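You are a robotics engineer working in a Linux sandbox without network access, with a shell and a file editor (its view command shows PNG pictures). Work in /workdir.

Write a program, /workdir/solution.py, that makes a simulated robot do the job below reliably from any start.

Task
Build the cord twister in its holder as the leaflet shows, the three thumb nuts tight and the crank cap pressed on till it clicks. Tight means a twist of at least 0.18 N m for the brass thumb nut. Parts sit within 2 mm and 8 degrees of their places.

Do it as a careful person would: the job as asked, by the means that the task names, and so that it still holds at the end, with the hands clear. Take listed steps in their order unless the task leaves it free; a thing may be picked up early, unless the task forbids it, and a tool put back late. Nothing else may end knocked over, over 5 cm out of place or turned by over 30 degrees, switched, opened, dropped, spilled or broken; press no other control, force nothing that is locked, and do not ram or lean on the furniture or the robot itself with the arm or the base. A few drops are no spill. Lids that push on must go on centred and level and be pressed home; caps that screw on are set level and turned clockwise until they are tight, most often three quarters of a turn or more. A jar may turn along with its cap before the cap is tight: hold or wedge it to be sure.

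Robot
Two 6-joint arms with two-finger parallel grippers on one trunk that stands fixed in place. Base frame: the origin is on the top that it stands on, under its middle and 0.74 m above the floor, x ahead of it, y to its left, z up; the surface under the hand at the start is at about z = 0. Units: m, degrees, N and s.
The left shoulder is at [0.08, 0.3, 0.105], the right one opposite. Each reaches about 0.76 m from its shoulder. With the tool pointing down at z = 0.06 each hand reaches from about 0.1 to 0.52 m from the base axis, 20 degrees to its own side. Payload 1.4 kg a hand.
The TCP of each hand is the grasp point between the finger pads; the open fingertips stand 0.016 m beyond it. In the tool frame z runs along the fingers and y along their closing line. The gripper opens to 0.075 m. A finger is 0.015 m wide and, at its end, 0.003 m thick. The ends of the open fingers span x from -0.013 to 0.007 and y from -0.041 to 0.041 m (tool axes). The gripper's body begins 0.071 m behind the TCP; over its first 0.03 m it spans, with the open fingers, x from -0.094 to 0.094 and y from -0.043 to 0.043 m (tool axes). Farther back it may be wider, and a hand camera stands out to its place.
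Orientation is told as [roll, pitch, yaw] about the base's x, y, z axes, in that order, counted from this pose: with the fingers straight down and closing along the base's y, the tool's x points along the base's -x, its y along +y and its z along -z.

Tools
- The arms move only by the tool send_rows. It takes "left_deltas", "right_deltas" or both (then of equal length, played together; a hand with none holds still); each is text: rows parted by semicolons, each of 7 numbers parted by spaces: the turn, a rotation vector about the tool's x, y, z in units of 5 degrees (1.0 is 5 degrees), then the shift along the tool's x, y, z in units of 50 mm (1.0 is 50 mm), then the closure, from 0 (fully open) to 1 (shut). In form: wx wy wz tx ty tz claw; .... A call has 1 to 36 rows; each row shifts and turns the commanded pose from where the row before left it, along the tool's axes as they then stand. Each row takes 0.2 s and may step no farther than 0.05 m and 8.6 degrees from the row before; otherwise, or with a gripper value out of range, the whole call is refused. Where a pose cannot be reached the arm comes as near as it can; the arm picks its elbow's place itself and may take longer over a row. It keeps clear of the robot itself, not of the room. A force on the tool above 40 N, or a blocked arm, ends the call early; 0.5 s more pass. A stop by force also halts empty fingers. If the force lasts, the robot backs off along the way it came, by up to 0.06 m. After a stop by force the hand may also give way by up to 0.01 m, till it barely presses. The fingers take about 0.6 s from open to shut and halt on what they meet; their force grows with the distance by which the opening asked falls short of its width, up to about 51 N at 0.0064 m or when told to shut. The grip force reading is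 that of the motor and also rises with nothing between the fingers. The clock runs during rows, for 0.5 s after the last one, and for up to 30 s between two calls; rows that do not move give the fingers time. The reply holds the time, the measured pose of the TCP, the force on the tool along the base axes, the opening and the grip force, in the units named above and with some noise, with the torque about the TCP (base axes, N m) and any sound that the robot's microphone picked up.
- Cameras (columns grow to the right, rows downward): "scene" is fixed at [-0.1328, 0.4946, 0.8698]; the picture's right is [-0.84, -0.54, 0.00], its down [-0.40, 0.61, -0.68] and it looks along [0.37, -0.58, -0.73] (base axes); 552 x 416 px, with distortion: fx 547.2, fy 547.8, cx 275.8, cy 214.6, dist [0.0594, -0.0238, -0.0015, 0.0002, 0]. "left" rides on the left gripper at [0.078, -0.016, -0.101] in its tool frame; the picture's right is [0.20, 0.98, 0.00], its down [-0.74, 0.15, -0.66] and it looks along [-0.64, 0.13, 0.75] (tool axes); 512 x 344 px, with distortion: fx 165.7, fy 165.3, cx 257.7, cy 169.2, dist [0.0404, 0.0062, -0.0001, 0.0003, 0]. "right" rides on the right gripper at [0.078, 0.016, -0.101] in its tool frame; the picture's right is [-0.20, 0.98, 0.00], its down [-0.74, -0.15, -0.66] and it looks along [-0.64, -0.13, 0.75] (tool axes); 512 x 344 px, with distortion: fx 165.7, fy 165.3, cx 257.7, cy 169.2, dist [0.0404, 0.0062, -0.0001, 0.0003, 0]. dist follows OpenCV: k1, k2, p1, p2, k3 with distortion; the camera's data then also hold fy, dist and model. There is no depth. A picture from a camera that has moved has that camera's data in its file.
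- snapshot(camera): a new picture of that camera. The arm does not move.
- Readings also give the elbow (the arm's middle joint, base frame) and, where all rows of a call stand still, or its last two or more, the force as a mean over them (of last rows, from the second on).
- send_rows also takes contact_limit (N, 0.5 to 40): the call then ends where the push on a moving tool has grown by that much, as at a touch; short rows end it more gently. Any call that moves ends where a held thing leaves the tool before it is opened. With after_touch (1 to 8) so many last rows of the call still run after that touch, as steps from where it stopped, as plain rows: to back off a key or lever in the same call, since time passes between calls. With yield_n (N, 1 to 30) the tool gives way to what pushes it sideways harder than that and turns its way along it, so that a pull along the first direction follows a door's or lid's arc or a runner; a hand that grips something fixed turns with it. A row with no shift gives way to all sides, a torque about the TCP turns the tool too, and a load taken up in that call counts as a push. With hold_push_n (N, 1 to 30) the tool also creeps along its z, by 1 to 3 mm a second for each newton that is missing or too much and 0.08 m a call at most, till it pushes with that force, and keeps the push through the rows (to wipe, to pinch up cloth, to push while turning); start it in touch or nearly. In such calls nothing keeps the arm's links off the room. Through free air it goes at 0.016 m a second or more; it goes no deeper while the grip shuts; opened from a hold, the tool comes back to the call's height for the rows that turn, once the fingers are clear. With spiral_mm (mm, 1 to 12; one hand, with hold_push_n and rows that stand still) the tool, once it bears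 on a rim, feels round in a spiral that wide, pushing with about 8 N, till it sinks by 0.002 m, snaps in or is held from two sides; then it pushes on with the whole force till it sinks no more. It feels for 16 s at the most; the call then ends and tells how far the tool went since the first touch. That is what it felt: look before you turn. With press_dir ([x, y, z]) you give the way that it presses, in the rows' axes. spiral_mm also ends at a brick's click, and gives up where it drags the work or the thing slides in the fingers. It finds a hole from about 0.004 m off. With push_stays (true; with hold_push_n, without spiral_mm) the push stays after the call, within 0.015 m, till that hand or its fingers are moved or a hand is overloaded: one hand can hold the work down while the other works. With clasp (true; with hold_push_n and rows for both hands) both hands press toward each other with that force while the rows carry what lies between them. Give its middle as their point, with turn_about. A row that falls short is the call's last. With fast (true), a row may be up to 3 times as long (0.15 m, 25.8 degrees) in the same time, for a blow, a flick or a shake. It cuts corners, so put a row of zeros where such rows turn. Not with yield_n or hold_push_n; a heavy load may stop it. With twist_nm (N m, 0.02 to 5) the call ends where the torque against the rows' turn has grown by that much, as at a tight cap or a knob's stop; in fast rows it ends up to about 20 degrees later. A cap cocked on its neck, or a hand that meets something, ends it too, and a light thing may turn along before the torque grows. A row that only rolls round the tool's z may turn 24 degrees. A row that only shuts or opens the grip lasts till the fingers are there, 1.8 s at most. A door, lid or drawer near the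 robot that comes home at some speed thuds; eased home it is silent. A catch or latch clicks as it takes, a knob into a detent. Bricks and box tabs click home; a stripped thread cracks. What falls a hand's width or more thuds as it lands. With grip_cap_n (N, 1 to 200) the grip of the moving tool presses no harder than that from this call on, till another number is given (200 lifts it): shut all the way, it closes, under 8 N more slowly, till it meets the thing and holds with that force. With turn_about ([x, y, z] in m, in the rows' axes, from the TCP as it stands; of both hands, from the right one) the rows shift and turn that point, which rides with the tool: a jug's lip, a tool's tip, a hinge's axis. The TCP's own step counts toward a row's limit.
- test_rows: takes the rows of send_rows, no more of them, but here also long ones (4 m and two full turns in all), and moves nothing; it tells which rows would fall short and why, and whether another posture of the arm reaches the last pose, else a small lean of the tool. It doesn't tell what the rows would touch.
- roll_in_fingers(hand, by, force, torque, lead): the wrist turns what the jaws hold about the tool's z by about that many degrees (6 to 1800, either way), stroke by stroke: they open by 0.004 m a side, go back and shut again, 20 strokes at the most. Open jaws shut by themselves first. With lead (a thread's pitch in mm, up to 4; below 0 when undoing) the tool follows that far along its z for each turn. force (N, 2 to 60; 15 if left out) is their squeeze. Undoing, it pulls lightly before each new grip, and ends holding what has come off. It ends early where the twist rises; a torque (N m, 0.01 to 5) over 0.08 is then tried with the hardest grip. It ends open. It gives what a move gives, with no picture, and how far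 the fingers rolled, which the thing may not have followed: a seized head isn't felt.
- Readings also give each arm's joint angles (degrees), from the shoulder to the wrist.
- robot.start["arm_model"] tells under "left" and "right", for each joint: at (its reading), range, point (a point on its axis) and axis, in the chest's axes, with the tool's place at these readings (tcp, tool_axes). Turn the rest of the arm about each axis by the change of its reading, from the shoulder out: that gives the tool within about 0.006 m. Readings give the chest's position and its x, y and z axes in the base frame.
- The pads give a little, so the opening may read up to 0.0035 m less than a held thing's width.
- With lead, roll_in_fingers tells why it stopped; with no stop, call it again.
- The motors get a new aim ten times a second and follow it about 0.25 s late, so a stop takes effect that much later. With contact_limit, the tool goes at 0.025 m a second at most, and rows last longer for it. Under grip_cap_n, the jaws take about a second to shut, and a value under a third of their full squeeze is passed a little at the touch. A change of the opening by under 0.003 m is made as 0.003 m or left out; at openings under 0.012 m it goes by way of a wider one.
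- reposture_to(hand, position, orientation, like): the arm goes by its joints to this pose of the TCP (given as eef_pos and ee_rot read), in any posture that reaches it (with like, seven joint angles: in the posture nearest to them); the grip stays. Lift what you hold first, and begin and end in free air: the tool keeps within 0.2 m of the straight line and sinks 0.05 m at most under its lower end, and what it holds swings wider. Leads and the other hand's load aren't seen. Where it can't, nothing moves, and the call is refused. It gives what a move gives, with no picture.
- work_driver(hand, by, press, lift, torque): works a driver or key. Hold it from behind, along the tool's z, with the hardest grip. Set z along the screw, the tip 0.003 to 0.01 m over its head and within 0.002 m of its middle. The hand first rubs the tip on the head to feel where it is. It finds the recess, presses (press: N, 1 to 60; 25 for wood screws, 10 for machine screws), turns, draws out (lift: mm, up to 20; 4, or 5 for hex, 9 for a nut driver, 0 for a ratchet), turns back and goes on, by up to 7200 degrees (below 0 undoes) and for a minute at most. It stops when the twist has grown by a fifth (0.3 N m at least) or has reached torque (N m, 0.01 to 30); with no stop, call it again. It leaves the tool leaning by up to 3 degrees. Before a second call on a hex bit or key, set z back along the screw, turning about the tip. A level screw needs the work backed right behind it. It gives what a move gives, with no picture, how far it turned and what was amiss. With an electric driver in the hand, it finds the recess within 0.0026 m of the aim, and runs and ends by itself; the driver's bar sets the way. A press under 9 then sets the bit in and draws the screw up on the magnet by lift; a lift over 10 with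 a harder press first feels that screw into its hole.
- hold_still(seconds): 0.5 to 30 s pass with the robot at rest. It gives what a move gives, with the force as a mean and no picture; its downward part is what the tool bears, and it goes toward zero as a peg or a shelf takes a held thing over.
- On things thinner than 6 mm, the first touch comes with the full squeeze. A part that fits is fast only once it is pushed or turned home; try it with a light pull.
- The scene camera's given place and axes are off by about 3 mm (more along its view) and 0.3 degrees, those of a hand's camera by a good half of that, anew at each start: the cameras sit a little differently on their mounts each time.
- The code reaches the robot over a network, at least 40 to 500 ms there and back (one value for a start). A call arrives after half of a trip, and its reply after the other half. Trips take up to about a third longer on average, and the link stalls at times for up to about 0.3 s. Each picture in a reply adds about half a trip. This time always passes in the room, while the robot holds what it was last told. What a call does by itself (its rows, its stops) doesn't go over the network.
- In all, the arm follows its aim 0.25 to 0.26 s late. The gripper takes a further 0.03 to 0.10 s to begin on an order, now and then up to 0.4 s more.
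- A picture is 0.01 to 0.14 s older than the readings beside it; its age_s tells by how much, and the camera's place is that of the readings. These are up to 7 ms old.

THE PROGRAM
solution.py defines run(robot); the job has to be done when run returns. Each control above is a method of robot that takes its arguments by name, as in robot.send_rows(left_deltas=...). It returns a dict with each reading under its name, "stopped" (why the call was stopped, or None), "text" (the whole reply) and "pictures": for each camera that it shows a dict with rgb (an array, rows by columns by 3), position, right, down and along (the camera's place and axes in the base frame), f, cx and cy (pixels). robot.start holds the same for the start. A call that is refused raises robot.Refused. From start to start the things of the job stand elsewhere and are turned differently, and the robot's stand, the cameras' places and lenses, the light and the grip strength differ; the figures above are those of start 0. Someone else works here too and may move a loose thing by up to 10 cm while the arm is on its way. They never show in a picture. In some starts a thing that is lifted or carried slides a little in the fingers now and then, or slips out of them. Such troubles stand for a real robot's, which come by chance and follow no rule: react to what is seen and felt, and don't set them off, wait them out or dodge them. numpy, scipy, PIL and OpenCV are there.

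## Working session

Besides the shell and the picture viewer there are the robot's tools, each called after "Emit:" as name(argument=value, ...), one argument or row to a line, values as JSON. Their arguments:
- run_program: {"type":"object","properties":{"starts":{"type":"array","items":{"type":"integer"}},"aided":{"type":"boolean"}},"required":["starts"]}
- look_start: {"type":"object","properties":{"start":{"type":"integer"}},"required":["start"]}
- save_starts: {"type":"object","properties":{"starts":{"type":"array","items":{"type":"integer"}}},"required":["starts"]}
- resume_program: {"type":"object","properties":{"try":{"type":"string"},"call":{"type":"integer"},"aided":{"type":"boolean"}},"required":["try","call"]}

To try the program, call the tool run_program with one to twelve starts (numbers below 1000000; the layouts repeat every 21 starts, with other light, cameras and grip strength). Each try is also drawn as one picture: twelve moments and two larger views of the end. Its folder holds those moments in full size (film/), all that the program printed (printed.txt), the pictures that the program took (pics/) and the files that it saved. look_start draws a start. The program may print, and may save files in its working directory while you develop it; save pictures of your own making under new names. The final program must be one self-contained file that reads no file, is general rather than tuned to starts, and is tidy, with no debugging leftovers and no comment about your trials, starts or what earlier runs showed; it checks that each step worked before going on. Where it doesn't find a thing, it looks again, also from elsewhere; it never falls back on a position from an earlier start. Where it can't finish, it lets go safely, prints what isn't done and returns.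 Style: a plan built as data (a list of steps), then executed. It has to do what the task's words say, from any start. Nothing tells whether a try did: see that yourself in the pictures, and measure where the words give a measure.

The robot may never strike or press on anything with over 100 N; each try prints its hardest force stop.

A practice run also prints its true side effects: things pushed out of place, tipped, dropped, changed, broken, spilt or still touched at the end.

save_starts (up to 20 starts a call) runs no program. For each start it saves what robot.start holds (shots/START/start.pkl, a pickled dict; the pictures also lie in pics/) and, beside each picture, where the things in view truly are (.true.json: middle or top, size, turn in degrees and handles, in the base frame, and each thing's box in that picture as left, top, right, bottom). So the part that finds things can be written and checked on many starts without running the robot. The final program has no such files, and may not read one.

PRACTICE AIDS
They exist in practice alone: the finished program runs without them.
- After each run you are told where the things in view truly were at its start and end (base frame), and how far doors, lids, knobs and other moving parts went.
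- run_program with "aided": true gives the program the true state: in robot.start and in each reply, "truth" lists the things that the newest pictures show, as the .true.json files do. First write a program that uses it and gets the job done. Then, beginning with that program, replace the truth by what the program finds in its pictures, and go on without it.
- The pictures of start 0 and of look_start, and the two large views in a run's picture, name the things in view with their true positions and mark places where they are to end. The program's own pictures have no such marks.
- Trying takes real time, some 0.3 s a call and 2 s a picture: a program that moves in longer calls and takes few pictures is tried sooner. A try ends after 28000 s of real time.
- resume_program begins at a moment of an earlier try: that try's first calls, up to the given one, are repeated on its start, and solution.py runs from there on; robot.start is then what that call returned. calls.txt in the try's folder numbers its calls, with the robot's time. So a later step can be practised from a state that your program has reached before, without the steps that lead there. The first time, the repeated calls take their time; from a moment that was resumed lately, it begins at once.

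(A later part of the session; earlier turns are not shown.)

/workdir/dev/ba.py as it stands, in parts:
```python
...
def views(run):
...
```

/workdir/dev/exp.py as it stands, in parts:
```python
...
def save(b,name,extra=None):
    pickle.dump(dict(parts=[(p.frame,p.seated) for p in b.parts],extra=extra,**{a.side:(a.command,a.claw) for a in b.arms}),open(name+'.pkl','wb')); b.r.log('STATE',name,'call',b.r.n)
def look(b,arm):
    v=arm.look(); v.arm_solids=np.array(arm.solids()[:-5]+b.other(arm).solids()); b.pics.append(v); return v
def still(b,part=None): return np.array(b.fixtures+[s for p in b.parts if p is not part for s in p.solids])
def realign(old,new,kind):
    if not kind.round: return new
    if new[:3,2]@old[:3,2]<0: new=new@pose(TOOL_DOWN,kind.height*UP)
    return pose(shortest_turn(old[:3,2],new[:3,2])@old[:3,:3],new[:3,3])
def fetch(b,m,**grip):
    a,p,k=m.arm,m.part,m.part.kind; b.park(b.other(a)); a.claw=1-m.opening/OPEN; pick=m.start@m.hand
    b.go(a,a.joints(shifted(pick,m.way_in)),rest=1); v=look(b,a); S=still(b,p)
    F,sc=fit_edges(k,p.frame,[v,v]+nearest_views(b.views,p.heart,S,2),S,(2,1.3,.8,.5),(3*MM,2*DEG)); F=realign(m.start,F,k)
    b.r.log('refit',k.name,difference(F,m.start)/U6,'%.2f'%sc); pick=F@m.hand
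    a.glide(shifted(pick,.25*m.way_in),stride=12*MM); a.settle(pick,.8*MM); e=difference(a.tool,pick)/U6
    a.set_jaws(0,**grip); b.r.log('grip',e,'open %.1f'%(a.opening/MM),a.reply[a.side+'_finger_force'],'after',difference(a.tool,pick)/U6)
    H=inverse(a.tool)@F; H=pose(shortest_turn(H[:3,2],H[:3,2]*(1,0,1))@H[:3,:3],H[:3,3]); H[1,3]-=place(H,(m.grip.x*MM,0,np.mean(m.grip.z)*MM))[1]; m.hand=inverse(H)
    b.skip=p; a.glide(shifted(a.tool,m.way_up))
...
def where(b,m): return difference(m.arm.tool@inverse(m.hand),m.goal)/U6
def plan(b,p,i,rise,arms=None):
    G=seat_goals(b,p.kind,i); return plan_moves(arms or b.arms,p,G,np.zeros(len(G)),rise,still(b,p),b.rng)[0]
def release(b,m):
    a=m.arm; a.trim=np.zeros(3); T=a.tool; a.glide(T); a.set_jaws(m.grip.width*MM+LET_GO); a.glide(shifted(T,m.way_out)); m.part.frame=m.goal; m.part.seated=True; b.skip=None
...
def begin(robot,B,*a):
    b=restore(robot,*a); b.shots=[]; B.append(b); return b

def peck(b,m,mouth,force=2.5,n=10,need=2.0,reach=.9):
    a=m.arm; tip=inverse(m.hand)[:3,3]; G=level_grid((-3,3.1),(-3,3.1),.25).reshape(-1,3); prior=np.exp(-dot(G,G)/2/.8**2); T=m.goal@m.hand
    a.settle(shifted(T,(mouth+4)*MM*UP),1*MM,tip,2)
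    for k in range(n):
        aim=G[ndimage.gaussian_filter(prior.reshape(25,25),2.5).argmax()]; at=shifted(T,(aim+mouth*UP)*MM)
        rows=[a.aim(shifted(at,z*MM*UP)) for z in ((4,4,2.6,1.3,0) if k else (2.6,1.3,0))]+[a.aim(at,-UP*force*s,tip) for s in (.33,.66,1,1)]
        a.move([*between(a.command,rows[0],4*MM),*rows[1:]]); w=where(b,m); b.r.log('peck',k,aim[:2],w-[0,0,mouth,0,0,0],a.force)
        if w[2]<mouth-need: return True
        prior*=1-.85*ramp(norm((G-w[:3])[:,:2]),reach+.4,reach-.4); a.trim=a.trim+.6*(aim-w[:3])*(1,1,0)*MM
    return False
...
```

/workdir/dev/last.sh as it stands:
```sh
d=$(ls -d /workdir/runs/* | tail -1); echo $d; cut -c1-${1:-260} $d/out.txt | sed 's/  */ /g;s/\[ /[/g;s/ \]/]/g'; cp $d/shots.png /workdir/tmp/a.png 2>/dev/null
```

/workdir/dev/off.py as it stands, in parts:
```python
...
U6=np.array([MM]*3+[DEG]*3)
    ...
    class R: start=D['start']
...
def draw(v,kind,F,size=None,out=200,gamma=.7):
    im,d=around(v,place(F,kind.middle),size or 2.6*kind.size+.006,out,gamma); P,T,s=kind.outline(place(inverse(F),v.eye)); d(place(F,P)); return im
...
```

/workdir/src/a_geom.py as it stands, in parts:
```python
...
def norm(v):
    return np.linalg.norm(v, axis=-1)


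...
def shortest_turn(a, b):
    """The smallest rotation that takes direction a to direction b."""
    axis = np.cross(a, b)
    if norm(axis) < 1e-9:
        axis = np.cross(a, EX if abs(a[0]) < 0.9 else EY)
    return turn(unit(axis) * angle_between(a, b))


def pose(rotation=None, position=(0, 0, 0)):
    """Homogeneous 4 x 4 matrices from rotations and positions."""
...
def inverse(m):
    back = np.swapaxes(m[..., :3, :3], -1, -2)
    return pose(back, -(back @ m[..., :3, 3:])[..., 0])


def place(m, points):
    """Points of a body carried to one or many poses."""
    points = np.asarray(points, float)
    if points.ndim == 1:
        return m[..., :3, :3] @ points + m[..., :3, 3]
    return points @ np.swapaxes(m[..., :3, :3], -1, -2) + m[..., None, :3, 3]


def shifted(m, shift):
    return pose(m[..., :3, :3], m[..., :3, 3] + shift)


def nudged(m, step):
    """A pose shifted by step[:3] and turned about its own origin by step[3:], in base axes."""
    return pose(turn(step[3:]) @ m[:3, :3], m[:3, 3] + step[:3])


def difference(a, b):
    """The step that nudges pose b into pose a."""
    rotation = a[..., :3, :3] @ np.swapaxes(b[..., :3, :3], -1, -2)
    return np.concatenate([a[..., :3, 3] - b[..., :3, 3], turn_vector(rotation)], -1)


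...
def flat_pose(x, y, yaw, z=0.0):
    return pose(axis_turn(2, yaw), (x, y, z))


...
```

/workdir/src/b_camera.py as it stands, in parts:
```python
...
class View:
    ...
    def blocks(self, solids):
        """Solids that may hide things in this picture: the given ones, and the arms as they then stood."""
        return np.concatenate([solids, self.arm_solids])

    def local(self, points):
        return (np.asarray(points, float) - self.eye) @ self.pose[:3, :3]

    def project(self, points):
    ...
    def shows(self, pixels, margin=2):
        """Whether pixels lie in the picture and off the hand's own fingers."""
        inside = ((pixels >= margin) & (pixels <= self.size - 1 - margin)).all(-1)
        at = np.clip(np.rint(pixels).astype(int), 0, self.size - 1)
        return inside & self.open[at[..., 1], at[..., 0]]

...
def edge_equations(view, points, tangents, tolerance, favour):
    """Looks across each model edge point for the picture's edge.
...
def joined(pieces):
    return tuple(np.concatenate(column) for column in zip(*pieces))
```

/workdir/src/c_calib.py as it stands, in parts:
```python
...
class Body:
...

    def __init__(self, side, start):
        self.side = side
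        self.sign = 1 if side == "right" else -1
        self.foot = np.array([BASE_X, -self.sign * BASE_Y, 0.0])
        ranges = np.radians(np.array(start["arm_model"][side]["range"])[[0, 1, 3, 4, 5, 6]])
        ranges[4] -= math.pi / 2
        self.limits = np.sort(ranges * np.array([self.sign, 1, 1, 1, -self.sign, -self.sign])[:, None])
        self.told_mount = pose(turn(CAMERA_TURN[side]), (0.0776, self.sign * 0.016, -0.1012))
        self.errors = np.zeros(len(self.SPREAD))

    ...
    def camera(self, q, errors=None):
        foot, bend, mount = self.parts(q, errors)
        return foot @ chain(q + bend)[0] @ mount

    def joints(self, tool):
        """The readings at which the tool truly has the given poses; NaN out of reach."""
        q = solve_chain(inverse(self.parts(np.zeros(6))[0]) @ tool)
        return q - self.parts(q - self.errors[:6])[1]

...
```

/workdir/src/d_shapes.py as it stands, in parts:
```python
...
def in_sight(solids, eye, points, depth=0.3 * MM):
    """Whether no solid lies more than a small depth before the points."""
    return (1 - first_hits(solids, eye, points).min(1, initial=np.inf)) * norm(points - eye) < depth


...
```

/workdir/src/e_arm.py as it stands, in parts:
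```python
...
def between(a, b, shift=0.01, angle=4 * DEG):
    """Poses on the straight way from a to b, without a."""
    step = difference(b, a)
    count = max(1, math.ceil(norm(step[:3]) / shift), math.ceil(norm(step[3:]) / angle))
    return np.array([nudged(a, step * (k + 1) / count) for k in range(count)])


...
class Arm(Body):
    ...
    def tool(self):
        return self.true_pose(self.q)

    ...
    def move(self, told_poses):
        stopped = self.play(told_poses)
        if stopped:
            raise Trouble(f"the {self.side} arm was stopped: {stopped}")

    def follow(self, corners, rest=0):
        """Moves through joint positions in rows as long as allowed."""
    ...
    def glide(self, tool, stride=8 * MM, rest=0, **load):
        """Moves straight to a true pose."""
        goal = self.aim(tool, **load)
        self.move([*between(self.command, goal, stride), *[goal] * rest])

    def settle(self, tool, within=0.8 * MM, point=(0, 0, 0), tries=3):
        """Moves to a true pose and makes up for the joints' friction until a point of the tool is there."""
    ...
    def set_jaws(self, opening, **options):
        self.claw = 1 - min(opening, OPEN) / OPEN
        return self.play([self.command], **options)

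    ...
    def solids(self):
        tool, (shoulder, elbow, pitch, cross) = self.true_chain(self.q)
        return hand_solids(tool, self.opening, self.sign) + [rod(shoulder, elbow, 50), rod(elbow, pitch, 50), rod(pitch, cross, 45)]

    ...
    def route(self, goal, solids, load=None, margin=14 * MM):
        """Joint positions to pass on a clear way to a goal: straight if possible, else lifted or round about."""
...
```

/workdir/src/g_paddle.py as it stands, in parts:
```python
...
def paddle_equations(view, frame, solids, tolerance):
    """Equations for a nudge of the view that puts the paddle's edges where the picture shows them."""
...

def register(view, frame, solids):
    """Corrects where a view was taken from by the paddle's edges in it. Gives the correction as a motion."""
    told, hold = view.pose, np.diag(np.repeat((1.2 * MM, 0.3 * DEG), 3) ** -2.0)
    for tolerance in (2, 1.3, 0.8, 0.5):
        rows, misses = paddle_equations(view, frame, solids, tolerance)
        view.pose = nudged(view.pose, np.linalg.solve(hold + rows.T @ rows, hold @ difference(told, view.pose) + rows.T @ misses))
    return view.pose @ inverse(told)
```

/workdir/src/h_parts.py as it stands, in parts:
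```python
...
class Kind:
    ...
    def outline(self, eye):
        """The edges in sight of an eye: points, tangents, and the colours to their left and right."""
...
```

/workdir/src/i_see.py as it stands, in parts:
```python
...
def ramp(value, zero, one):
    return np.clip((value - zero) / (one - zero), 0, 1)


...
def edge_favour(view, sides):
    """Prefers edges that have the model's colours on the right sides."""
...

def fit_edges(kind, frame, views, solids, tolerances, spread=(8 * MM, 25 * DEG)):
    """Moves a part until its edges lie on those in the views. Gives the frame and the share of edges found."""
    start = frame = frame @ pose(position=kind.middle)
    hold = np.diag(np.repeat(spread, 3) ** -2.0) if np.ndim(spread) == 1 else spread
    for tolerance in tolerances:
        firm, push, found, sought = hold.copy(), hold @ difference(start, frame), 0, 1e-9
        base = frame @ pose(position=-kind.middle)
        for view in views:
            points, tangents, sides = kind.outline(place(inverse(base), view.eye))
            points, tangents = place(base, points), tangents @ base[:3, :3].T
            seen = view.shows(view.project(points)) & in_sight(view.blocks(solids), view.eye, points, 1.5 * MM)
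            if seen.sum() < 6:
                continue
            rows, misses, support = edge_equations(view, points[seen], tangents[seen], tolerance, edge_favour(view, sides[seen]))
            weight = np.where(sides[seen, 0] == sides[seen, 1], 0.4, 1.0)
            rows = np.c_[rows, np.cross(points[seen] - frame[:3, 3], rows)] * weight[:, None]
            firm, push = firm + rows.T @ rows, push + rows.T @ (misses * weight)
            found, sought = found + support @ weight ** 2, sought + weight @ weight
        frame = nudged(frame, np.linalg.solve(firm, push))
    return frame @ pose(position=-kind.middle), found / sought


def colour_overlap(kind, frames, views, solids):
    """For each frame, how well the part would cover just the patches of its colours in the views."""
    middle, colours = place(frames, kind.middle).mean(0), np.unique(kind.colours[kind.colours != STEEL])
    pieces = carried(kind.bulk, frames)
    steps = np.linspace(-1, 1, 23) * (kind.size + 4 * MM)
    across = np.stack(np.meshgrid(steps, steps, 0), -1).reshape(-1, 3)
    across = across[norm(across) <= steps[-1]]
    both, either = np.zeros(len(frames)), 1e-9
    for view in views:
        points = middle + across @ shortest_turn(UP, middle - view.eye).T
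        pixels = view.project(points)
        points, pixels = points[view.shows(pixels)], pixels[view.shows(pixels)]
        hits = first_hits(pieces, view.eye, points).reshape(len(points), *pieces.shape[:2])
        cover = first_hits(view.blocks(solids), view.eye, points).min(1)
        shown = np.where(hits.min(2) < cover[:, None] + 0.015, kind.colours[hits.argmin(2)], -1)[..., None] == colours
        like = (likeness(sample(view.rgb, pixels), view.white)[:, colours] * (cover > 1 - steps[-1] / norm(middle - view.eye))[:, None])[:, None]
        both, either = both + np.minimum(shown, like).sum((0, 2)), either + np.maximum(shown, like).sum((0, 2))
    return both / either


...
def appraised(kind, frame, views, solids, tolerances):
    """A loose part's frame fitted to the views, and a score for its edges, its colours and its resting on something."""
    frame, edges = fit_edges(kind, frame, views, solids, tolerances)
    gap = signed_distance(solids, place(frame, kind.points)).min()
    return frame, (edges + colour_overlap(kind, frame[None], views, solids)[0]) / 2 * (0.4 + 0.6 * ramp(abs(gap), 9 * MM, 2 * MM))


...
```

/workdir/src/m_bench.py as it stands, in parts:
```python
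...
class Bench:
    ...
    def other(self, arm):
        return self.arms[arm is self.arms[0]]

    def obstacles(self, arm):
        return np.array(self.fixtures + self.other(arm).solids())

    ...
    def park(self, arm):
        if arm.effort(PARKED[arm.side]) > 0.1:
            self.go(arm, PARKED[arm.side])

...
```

View /workdir/tmp/a.png

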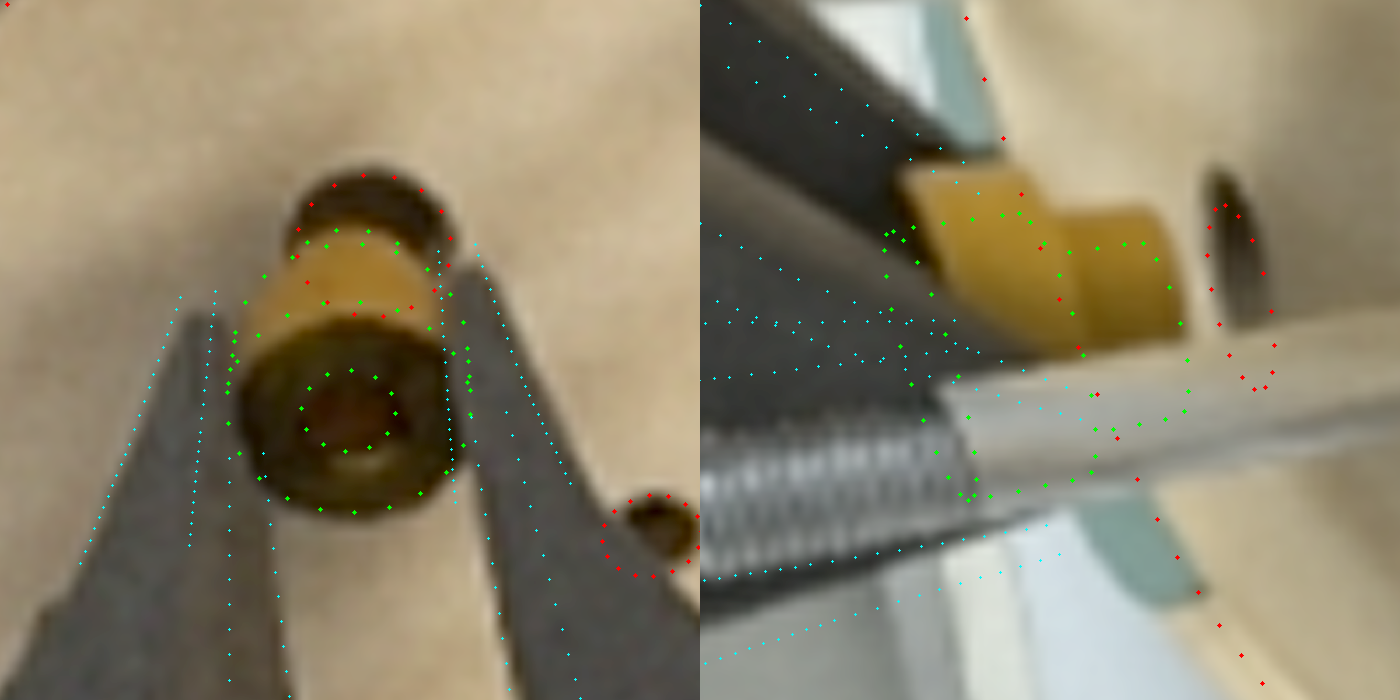

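```bash
cd /workdir; export OMP_NUM_THREADS=1 OPENBLAS_NUM_THREADS=1; python - <<'E'
s=open('src/c_calib.py').read()
s=s.replace('''    def joints(self, tool):''','''    def doubt(self, q):
        """The covariance of the camera's pose that the joints' play leaves."""
        slopes = difference(self.camera(q + np.diag(self.PLAY)), self.camera(q))
        return slopes.T @ slopes + np.diag(np.repeat((0.4 * MM, 0.05 * DEG), 3) ** 2)

    def joints(self, tool):''')
s=s.replace('''    def __init__(self, side, start):
        self.side = side''','''    PLAY = np.array([0.14, 0.03, 0.03, 0.1, 0.1, 0.08]) * DEG

    def __init__(self, side, start):
        self.side = side''').replace("* DEG])\n\n    PLAY","* DEG])\n    PLAY")
open('src/c_calib.py','w').write(s)

s=open('src/g_paddle.py').read()
s=s[:s.index('\n\ndef register(')]
open('src/g_paddle.py','w').write(s)

s=open('src/i_see.py').read()
i=s.index('def fit_edges'); j=s.index('def colour_overlap')
s=s[:i]+'''def part_equations(kind, frame, view, solids, tolerance):
    """Edge equations of a part in a view, the points they hold for, how much they count and how well they are met."""
    points, tangents, sides = kind.outline(place(inverse(frame), view.eye))
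    points, tangents = place(frame, points), tangents @ frame[:3, :3].T
    seen = view.shows(view.project(points)) & (view.local(points)[:, 2] > 0.02) & in_sight(view.blocks(solids), view.eye, points, 1.5 * MM)
    rows, misses, support = edge_equations(view, points[seen], tangents[seen], tolerance, edge_favour(view, sides[seen]))
    weight = np.where(sides[seen, 0] == sides[seen, 1], 0.4, 1.0)
    outward = (sides[seen, 0] >= 0) * 1.0 - (sides[seen, 1] >= 0)
    swell = outward * norm(rows) * view.local(points[seen])[:, 2] / view.focal[0]
    return np.c_[rows, swell] * weight[:, None], misses * weight, points[seen], weight ** 2, support


def spread(shift, angle):
    return np.diag(np.r_[np.broadcast_to(shift, 3) * MM, np.broadcast_to(angle, 3) * DEG] ** 2)


def fit_edges(kind, frame, views, solids, tolerances, doubt=spread(8, 25)):
    """Moves a part until its edges lie on those in the views.

    Gives its frame, the share of its edges that were found, and the covariance of its heart's pose. Blur makes
    outlines swell or shrink a little, so that is fitted too and not taken for distance.
    """
    start = heart = frame @ pose(position=kind.heart)
    hold = np.diag(np.full(7, 0.3 ** -2))
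    hold[:6, :6] = np.linalg.inv(doubt)
    for tolerance in tolerances:
        firm, push, found, sought = hold.copy(), hold @ np.r_[difference(start, heart), 0], 0, 1e-9
        for view in views:
            rows, misses, points, weight, support = part_equations(kind, heart @ pose(position=-kind.heart), view, solids, tolerance)
            rows = np.c_[rows[:, :3], np.cross(points - heart[:3, 3], rows[:, :3]), rows[:, 3]]
            firm, push = firm + rows.T @ rows, push + rows.T @ misses
            found, sought = found + support @ weight, sought + weight.sum()
        heart = nudged(heart, np.linalg.solve(firm, push)[:6])
    return heart @ pose(position=-kind.heart), found / sought, np.linalg.inv(firm)[:6, :6]


def register(view, paddle, parts, solids):
    """Corrects where a view was taken from by the edges of the paddle and of the parts on it."""
    told, hold = view.pose, np.linalg.inv(2 * view.arm.doubt(view.q))
    for tolerance in (2.5, 1.6, 1, 0.6, 0.5):
        equations = [paddle_equations(view, paddle, view.blocks(solids), tolerance)]
        for part in parts:
            rows, misses, points, _, _ = part_equations(part.kind, part.frame, view, solids, tolerance)
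            equations.append((np.c_[-rows[:, :3], np.cross(rows[:, :3], points - view.eye)], misses))
        rows, misses = joined(equations)
        view.pose = nudged(view.pose, np.linalg.solve(hold + rows.T @ rows, hold @ difference(told, view.pose) + rows.T @ misses))


'''+s[j:]
s=s.replace("    frame, edges = fit_edges(kind, frame, views, solids, tolerances)","    frame, edges, _ = fit_edges(kind, frame, views, solids, tolerances)")
open('src/i_see.py','w').write(s)

s=open('dev/exp.py').read()
i=s.index('def fetch('); j=s.index('def plan(')
s=s[:i]+'''def rot6(R): return np.kron(np.eye(2),R)
def fetch(b,m,**grip):
    a,p,k=m.arm,m.part,m.part.kind; b.park(b.other(a)); a.claw=1-m.opening/OPEN; pick=m.start@m.hand
    b.go(a,a.joints(shifted(pick,m.way_in)),rest=1); v=look(b,a); S=still(b,p)
    F,sc,_=fit_edges(k,p.frame,[v],S,(2.5,1.6,1,.7,.5),spread((2,2,.3),(.3,.3,3) if abs(p.frame[2,2])>.999 else 1.5)); F=realign(m.start,F,k)
    b.r.log('refit',k.name,difference(F,m.start)/U6,'%.2f'%sc); pick=F@m.hand; b.shots.append(draw(v,k,F,size=max(.05,2.4*k.size),out=300))
    a.glide(shifted(pick,.25*m.way_in),stride=12*MM); a.settle(pick,.8*MM); e=difference(a.tool,pick)/U6
    a.set_jaws(0,**grip); b.r.log('grip',e,'open %.1f'%(a.opening/MM),a.reply[a.side+'_finger_force'],'after',difference(a.tool,pick)/U6)
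    H=inverse(a.tool)@F; H=pose(shortest_turn(H[:3,2],H[:3,2]*(1,0,1))@H[:3,:3],H[:3,3]); H[1,3]-=place(H,(m.grip.x*MM,0,np.mean(m.grip.z)*MM))[1]; m.hand=inverse(H)
    b.skip=p; a.glide(shifted(a.tool,m.way_up))
def hover(b,m,rise):
    a=m.arm; T=shifted(m.goal@m.hand,rise*UP); a.follow(a.route(a.joints(T),b.obstacles(a),m.load),1)
def sight(b,m):
    a=m.arm; v=look(b,a); S=np.concatenate([still(b,m.part),m.part.kind.solids(a.tool@inverse(m.hand))]); v.arm_solids=np.zeros((0,16))
    register(v,b.paddle,[p for p in b.parts if p.seated and p.kind is COVER],S); return v,v.pose@inverse(a.mount)
def inhand(b,m):
    a,k=m.arm,m.part.kind; v,T=sight(b,m); F=T@inverse(m.hand); R=rot6(T[:3,:3]); D=R@spread((1,.6,1),(.7,2,.7))@R.T+spread((0,0,1.5),0)
    G,sc,C=fit_edges(k,F,[v],still(b,m.part),(2.5,1.6,1,.7,.5),D); G=realign(F,G,k); A=np.c_[np.eye(3),np.cross(np.eye(3),G[:3,3]-place(G,k.heart)).T]; m.doubt=A@C@A.T
    b.r.log('inhand reg',difference(T,a.tool)[:3]/MM,'fit',R.T@difference(G,F)/U6,'%.2f'%sc,'sd',np.sqrt(np.diag(m.doubt))/MM); m.hand=inverse(G)@T; m.off=T[:3,3]-a.tool[:3,3]
    b.shots.append(draw(v,k,G,size=max(.05,2.4*k.size),out=300))
def where(b,m,see=False): return difference((sight(b,m)[1] if see else shifted(m.arm.tool,m.off))@inverse(m.hand),m.goal)/U6
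'''+s[j:s.index('def peck(')]+'''
def peck(b,m,mouth,force=2.5,n=10,need=2.5,reach=.9,twist=0):
    a=m.arm; tip=inverse(m.hand)[:3,3]; E=b.rng.multivariate_normal(np.zeros(3),m.doubt/MM**2*1.5+.3*np.eye(3),3000); W=np.ones(len(E)); T=m.goal@m.hand
    a.trim=-m.off; a.settle(shifted(T,(mouth+4)*MM*UP-m.off*0),9*MM,tip,0); w=where(b,m,True); a.trim=a.trim+.7*([0,0,mouth+4]-w[:3])*MM; b.r.log('hover',w-[0,0,mouth+4,0,0,0])
    for k in range(n):
        c=-E[b.rng.choice(len(E),150,p=W/W.sum())]; aim=c[(np.exp(-dot((c[:,None]+E)[...,:2],(c[:,None]+E)[...,:2])/2)@W).argmax()]; aim[2]=-W@E[:,2]/W.sum(); at=shifted(T,(aim+mouth*UP)*MM)
        rows=[a.aim(shifted(at,z*MM*UP)) for z in (4,4,2.6,1.3,0)]+[a.aim(at,-UP*force*s,tip) for s in (.33,.66,1,1)]
        a.move([*between(a.command,rows[0],4*MM),*rows[1:]]); w=where(b,m,True)-[0,0,mouth,0,0,0]; b.r.log('peck',k,aim,w,a.force)
        if w[2]-aim[2]<-need: m.at=w[:2]; return True
        W*=(1-.85*ramp(norm((E+w[:3])[:,:2]),reach+.4,reach-.4))*(np.exp(-(E[:,2]+w[2])**2/2/.7**2)+.02)**(1 if k==0 else .2); a.trim=a.trim+.5*(aim-w[:3])*(1,1,0)*MM
    return False
def sink(b,m,force=3,z=0,spin=0,stride=3,see=True):
    a=m.arm; T=shifted(m.goal@flat_pose(0,0,spin*DEG)@m.hand,np.array([*m.at,z])*MM); a.glide(T,stride=stride*MM,rest=2,push=-UP*force,point=inverse(m.hand)[:3,3]); w=where(b,m,see); b.r.log('sink',force,z,spin,w,a.force,a.reply[a.side+'_ft_torque'][2]); return w
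def after(b,m):
    a=m.arm; v=look(b,a); v.arm_solids=np.zeros((0,16)); register(v,b.paddle,[],still(b)); k=m.part.kind; G,sc,_=fit_edges(k,m.goal,[v],still(b,m.part),(2.5,1.6,1,.7,.5),spread((.3,.3,3),.5))
    b.r.log('after',difference(G,m.goal)/U6,'%.2f'%sc); b.shots.append(draw(v,k,m.goal,size=max(.06,2.4*k.size),out=300))
'''
open('dev/exp.py','w').write(s)
E
cat > solution.py <<'E'
import sys;sys.path.insert(0,'/workdir/dev')
from exp import *
@main
def run(robot,B):
    b=begin(robot,B,'008_start2'); log=b.r.log
    for i,j in enumerate((1,0,2)):
        p=[p for p in b.parts if p.kind is BUSH][j]; m=plan(b,p,i,20*MM); a=m.arm; log(a.side,m.cost,inverse(m.hand)[:3,3]/MM,np.degrees(np.arccos(-m.hand[2,2])))
        fetch(b,m); hover(b,m,18*MM); inhand(b,m)
        if peck(b,m,8):
            for f in (2,8): sink(b,m,f)
        release(b,m); after(b,m)
    b.park(a); save(b,'s1')
E
```

```text
(no output)
```

Emit:
resume_program(
  try="008_start2",
  call=74,
)

```text
start 2: the program ran to its end; ended at 256 s after 74 calls; force stops 0; side effects: none; picture: runs/014_start2/film.png
truly, at the start (base frame, m): brass bush middle [0.32, 0.146, 0.012], turned -113.0 degrees; pinion spindle middle [0.448, 0.11, 0.018], turned 29.0 degrees; spacer middle [0.476, -0.025, 0.014], turned -23.0 degrees; brass bush middle [0.199, 0.054, 0.008], turned -68.0 degrees; pinion spindle middle [0.152, 0.237, 0.014], turned -67.0 degrees; spacer middle [0.313, -0.284, 0.022], turned 8.0 degrees; brass bush middle [0.099, 0.155, 0.008], turned 28.0 degrees; pinion spindle middle [0.187, 0.14, 0.01], turned -103.0 degrees; spacer middle [0.176, -0.072, 0.014], turned -165.0 degrees; drive gear middle [0.506, 0.25, 0.04], turned -95.0 degrees; gear cover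 middle [0.443, -0.25, 0.018], turned -90.0 degrees; twister crank middle [0.504, -0.114, 0.02], turned 99.0 degrees; brass thumb nut middle [0.121, -0.048, 0.007], turned -10.0 degrees; brass thumb nut middle [0.172, -0.198, 0.007], turned -43.0 degrees; brass thumb nut middle [0.307, -0.161, 0.009], turned 93.0 degrees; crank cap middle [0.329, -0.235, 0.015], turned 168.0 degrees
truly, at the end (base frame, m): brass bush middle [0.329, -0.024, 0.059], turned -90.0 degrees; pinion spindle middle [0.448, 0.11, 0.018], turned 29.0 degrees; spacer middle [0.476, -0.025, 0.014], turned -23.0 degrees; brass bush middle [0.384, -0.055, 0.059], turned 42.0 degrees; pinion spindle middle [0.152, 0.237, 0.014], turned -67.0 degrees; spacer middle [0.313, -0.284, 0.022], turned 8.0 degrees; brass bush middle [0.329, -0.086, 0.059], turned 50.0 degrees; pinion spindle middle [0.187, 0.14, 0.01], turned -103.0 degrees; spacer middle [0.176, -0.072, 0.014], turned -165.0 degrees; drive gear middle [0.506, 0.25, 0.04], turned -95.0 degrees; gear cover middle [0.443, -0.25, 0.018], turned -90.0 degrees; twister crank middle [0.504, -0.114, 0.02], turned 99.0 degrees; brass thumb nut middle [0.121, -0.048, 0.007], turned -10.0 degrees; brass thumb nut middle [0.172, -0.198, 0.007], turned -43.0 degrees; brass thumb nut middle [0.307, -0.161, 0.009], turned 93.0 degrees; crank cap middle [0.329, -0.235, 0.015], turned 168.0 degrees
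truly, parts that move: flat box lid flap turns from 90 (shut) to 0 (open) degrees: 0 at the start, 0 to 0 on the way, 0 at the end
```

```bash
cd /workdir; sh dev/last.sh
```

```text
/workdir/runs/014_start2
 0 0.0 right 2.282988168280988 [-1.41 -0. 26.51] 4.892056407930918
 2 150.5 refit brass bush [0.84 -1.62 -0. 0.01 -0.03 -0.] 0.72
 8 156.6 grip [-0.19 -0.35 -0.21 -0.13 0.06 0.02] open 15.4 53.5 after [0.01 -0.27 -0.11 -0.07 -0.01 0.02]
 11 162.1 inhand reg [-1.02 1.38 -0.01] fit [0.1 -0.04 0. -0.02 -0.02 -0.] 0.52 sd [0.59 0.53 1.21]
 13 163.2 hover [-0.2 1.15 2.96 0.3 0.16 0.04]
 15 165.9 peck 0 [-0.01 -0.07 -0.01] [0.44 -0.4 -4.83 -0.03 0.33 -0.01] [-0.2 0.6 1.4]
 17 167.7 sink 2 0 0 [0.42 -0.43 -0.62 0.03 0.31 0.01] [0.3 1.1 3.9] 0.02
 19 170.4 sink 8 0 0 [0.39 -0.35 -0.88 0.29 0.27 0.18] [0.5 0.9 9.4] -0.03
 23 174.6 after [0.2 0.17 -1.11 0.08 0.13 -0.] 0.89
 23 174.6 left 3.327578920596068 [-1.78 0. 27.36] 6.382652515394244
 26 187.9 refit brass bush [-1. 0.24 0.01 -0. -0. -0.] 0.69
 30 192.3 grip [-0. -0.25 0.06 -0.26 -0.18 -0.08] open 15.4 53.7 after [0.23 0.44 -1.47 0. -0.08 -0.13]
 33 197.7 inhand reg [-0.16 -1.84 -0.28] fit [0.69 -0.04 1.62 0.06 0.15 0.01] 0.53 sd [0.46 0.57 1.22]
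 35 198.9 hover [-3.11 -2.05 1.96 -0.3 0.05 -0.22]
 37 201.5 peck 0 [-0.02 -0.08 0.01] [-0.98 -0. -5.75 -0.03 0.54 0.2] [0.1 0.3 0.9]
 39 203.3 sink 2 0 0 [-0.89 -0.01 -2.15 -0.1 0.52 0.18] [1.3 -3.7 5.1] 0.01
 41 205.8 sink 8 0 0 [-0.88 -0.11 -2.21 -0.27 0.66 0.22] [-3.2 3.6 7.] 0.0
 45 210.2 after [-0.44 0.25 -1.36 -0.08 -0.08 0.] 0.84
 45 210.2 right 4.058665858536656 [2.02 -0. 26.42] 7.451975106975231
 48 223.8 refit brass bush [-0.25 -0.68 -0.02 0.01 -0.06 -0.] 0.72
 54 229.7 grip [0.43 2.27 4.4 0.08 0.27 0.02] open 15.4 54.3 after [0.05 2.58 4.39 0.27 0.28 0.05]
 57 234.2 inhand reg [-0.11 0.44 0.32] fit [0.01 -0.39 0.07 0.19 -0.16 -0.02] 0.65 sd [0.74 0.34 0.95]
 59 235.4 hover [-2.62 -0.23 2.36 -0.07 -0.36 0.1]
 61 238.1 peck 0 [0.01 -0.13 -0.02] [1.01 0.86 0.7 0.22 -0.21 0.07] [-1.7 -0.4 2.7]
 63 241.1 peck 1 [-0.34 -0.22 0.56] [0.76 0.38 0.59 0.19 -0.1 0.05] [-0.3 0.5 3.4]
 65 244.1 peck 2 [-0.71 -0.13 0.61] [-1.11 -0.61 -4.53 -0.08 0.34 0.07] [0.1 0.5 0.6]
 67 245.9 sink 2 0 0 [-1.12 -0.57 0.57 0.12 -0. 0.05] [0.4 1.5 3.8] -0.02
 69 248.1 sink 8 0 0 [-1.14 -0.59 0.42 0.3 -0.02 0.1] [-0.5 -1.2 8.2] 0.0
 73 252.0 after [-0.05 0.08 -1.76 0.02 -0.1 -0.] 0.86
 74 255.6 STATE s1 call 74
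```

View /workdir/tmp/a.png

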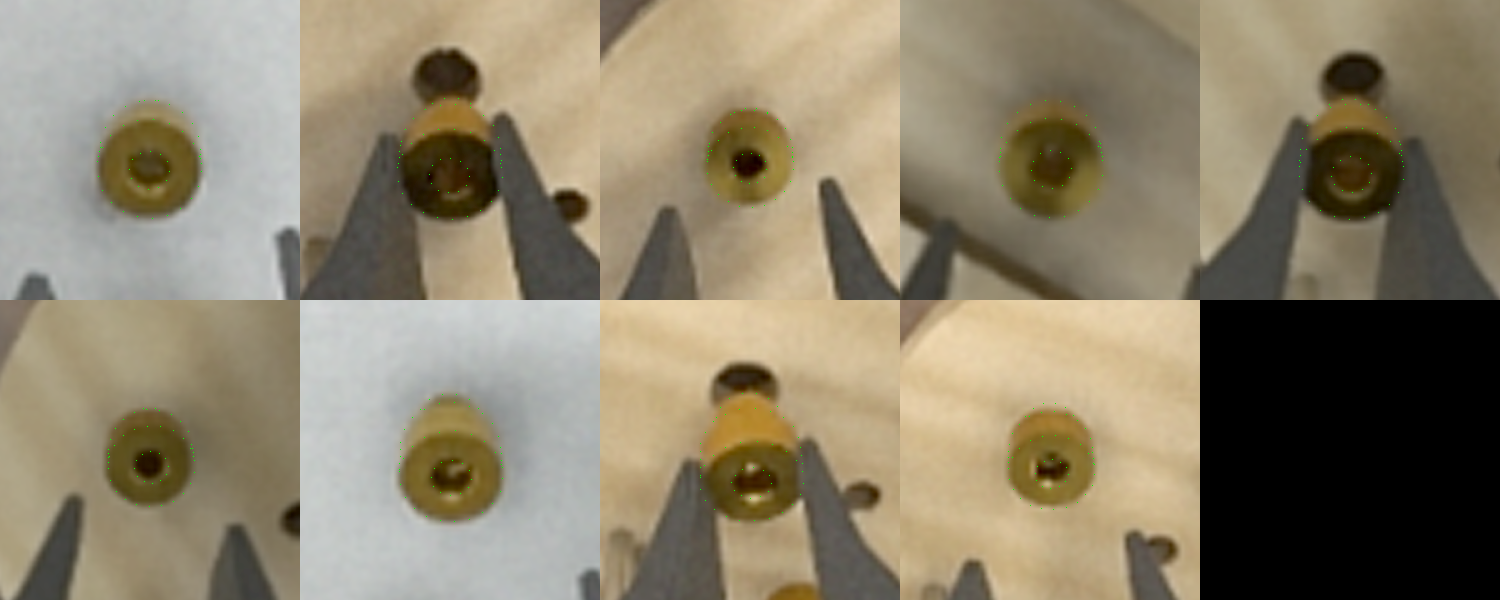

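```bash
cd /workdir; wc -l src/*.py dev/*.py; cat solution.py
```

```text
   191 src/a_geom.py
   134 src/b_camera.py
   199 src/c_calib.py
   157 src/d_shapes.py
   157 src/e_arm.py
    90 src/g_paddle.py
   138 src/h_parts.py
   199 src/i_see.py
   121 src/k_plan.py
    82 src/m_bench.py
    82 dev/ba.py
    21 dev/cam.py
    26 dev/dims.py
    81 dev/exp.py
    36 dev/fitm.py
    59 dev/har.py
    45 dev/kin.py
     8 dev/ld.py
   113 dev/off.py
    22 dev/rec.py
  1961 total
import sys;sys.path.insert(0,'/workdir/dev')
from exp import *
@main
def run(robot,B):
    b=begin(robot,B,'008_start2'); log=b.r.log
    for i,j in enumerate((1,0,2)):
        p=[p for p in b.parts if p.kind is BUSH][j]; m=plan(b,p,i,20*MM); a=m.arm; log(a.side,m.cost,inverse(m.hand)[:3,3]/MM,np.degrees(np.arccos(-m.hand[2,2])))
        fetch(b,m); hover(b,m,18*MM); inhand(b,m)
        if peck(b,m,8):
            for f in (2,8): sink(b,m,f)
        release(b,m); after(b,m)
    b.park(a); save(b,'s1')
```

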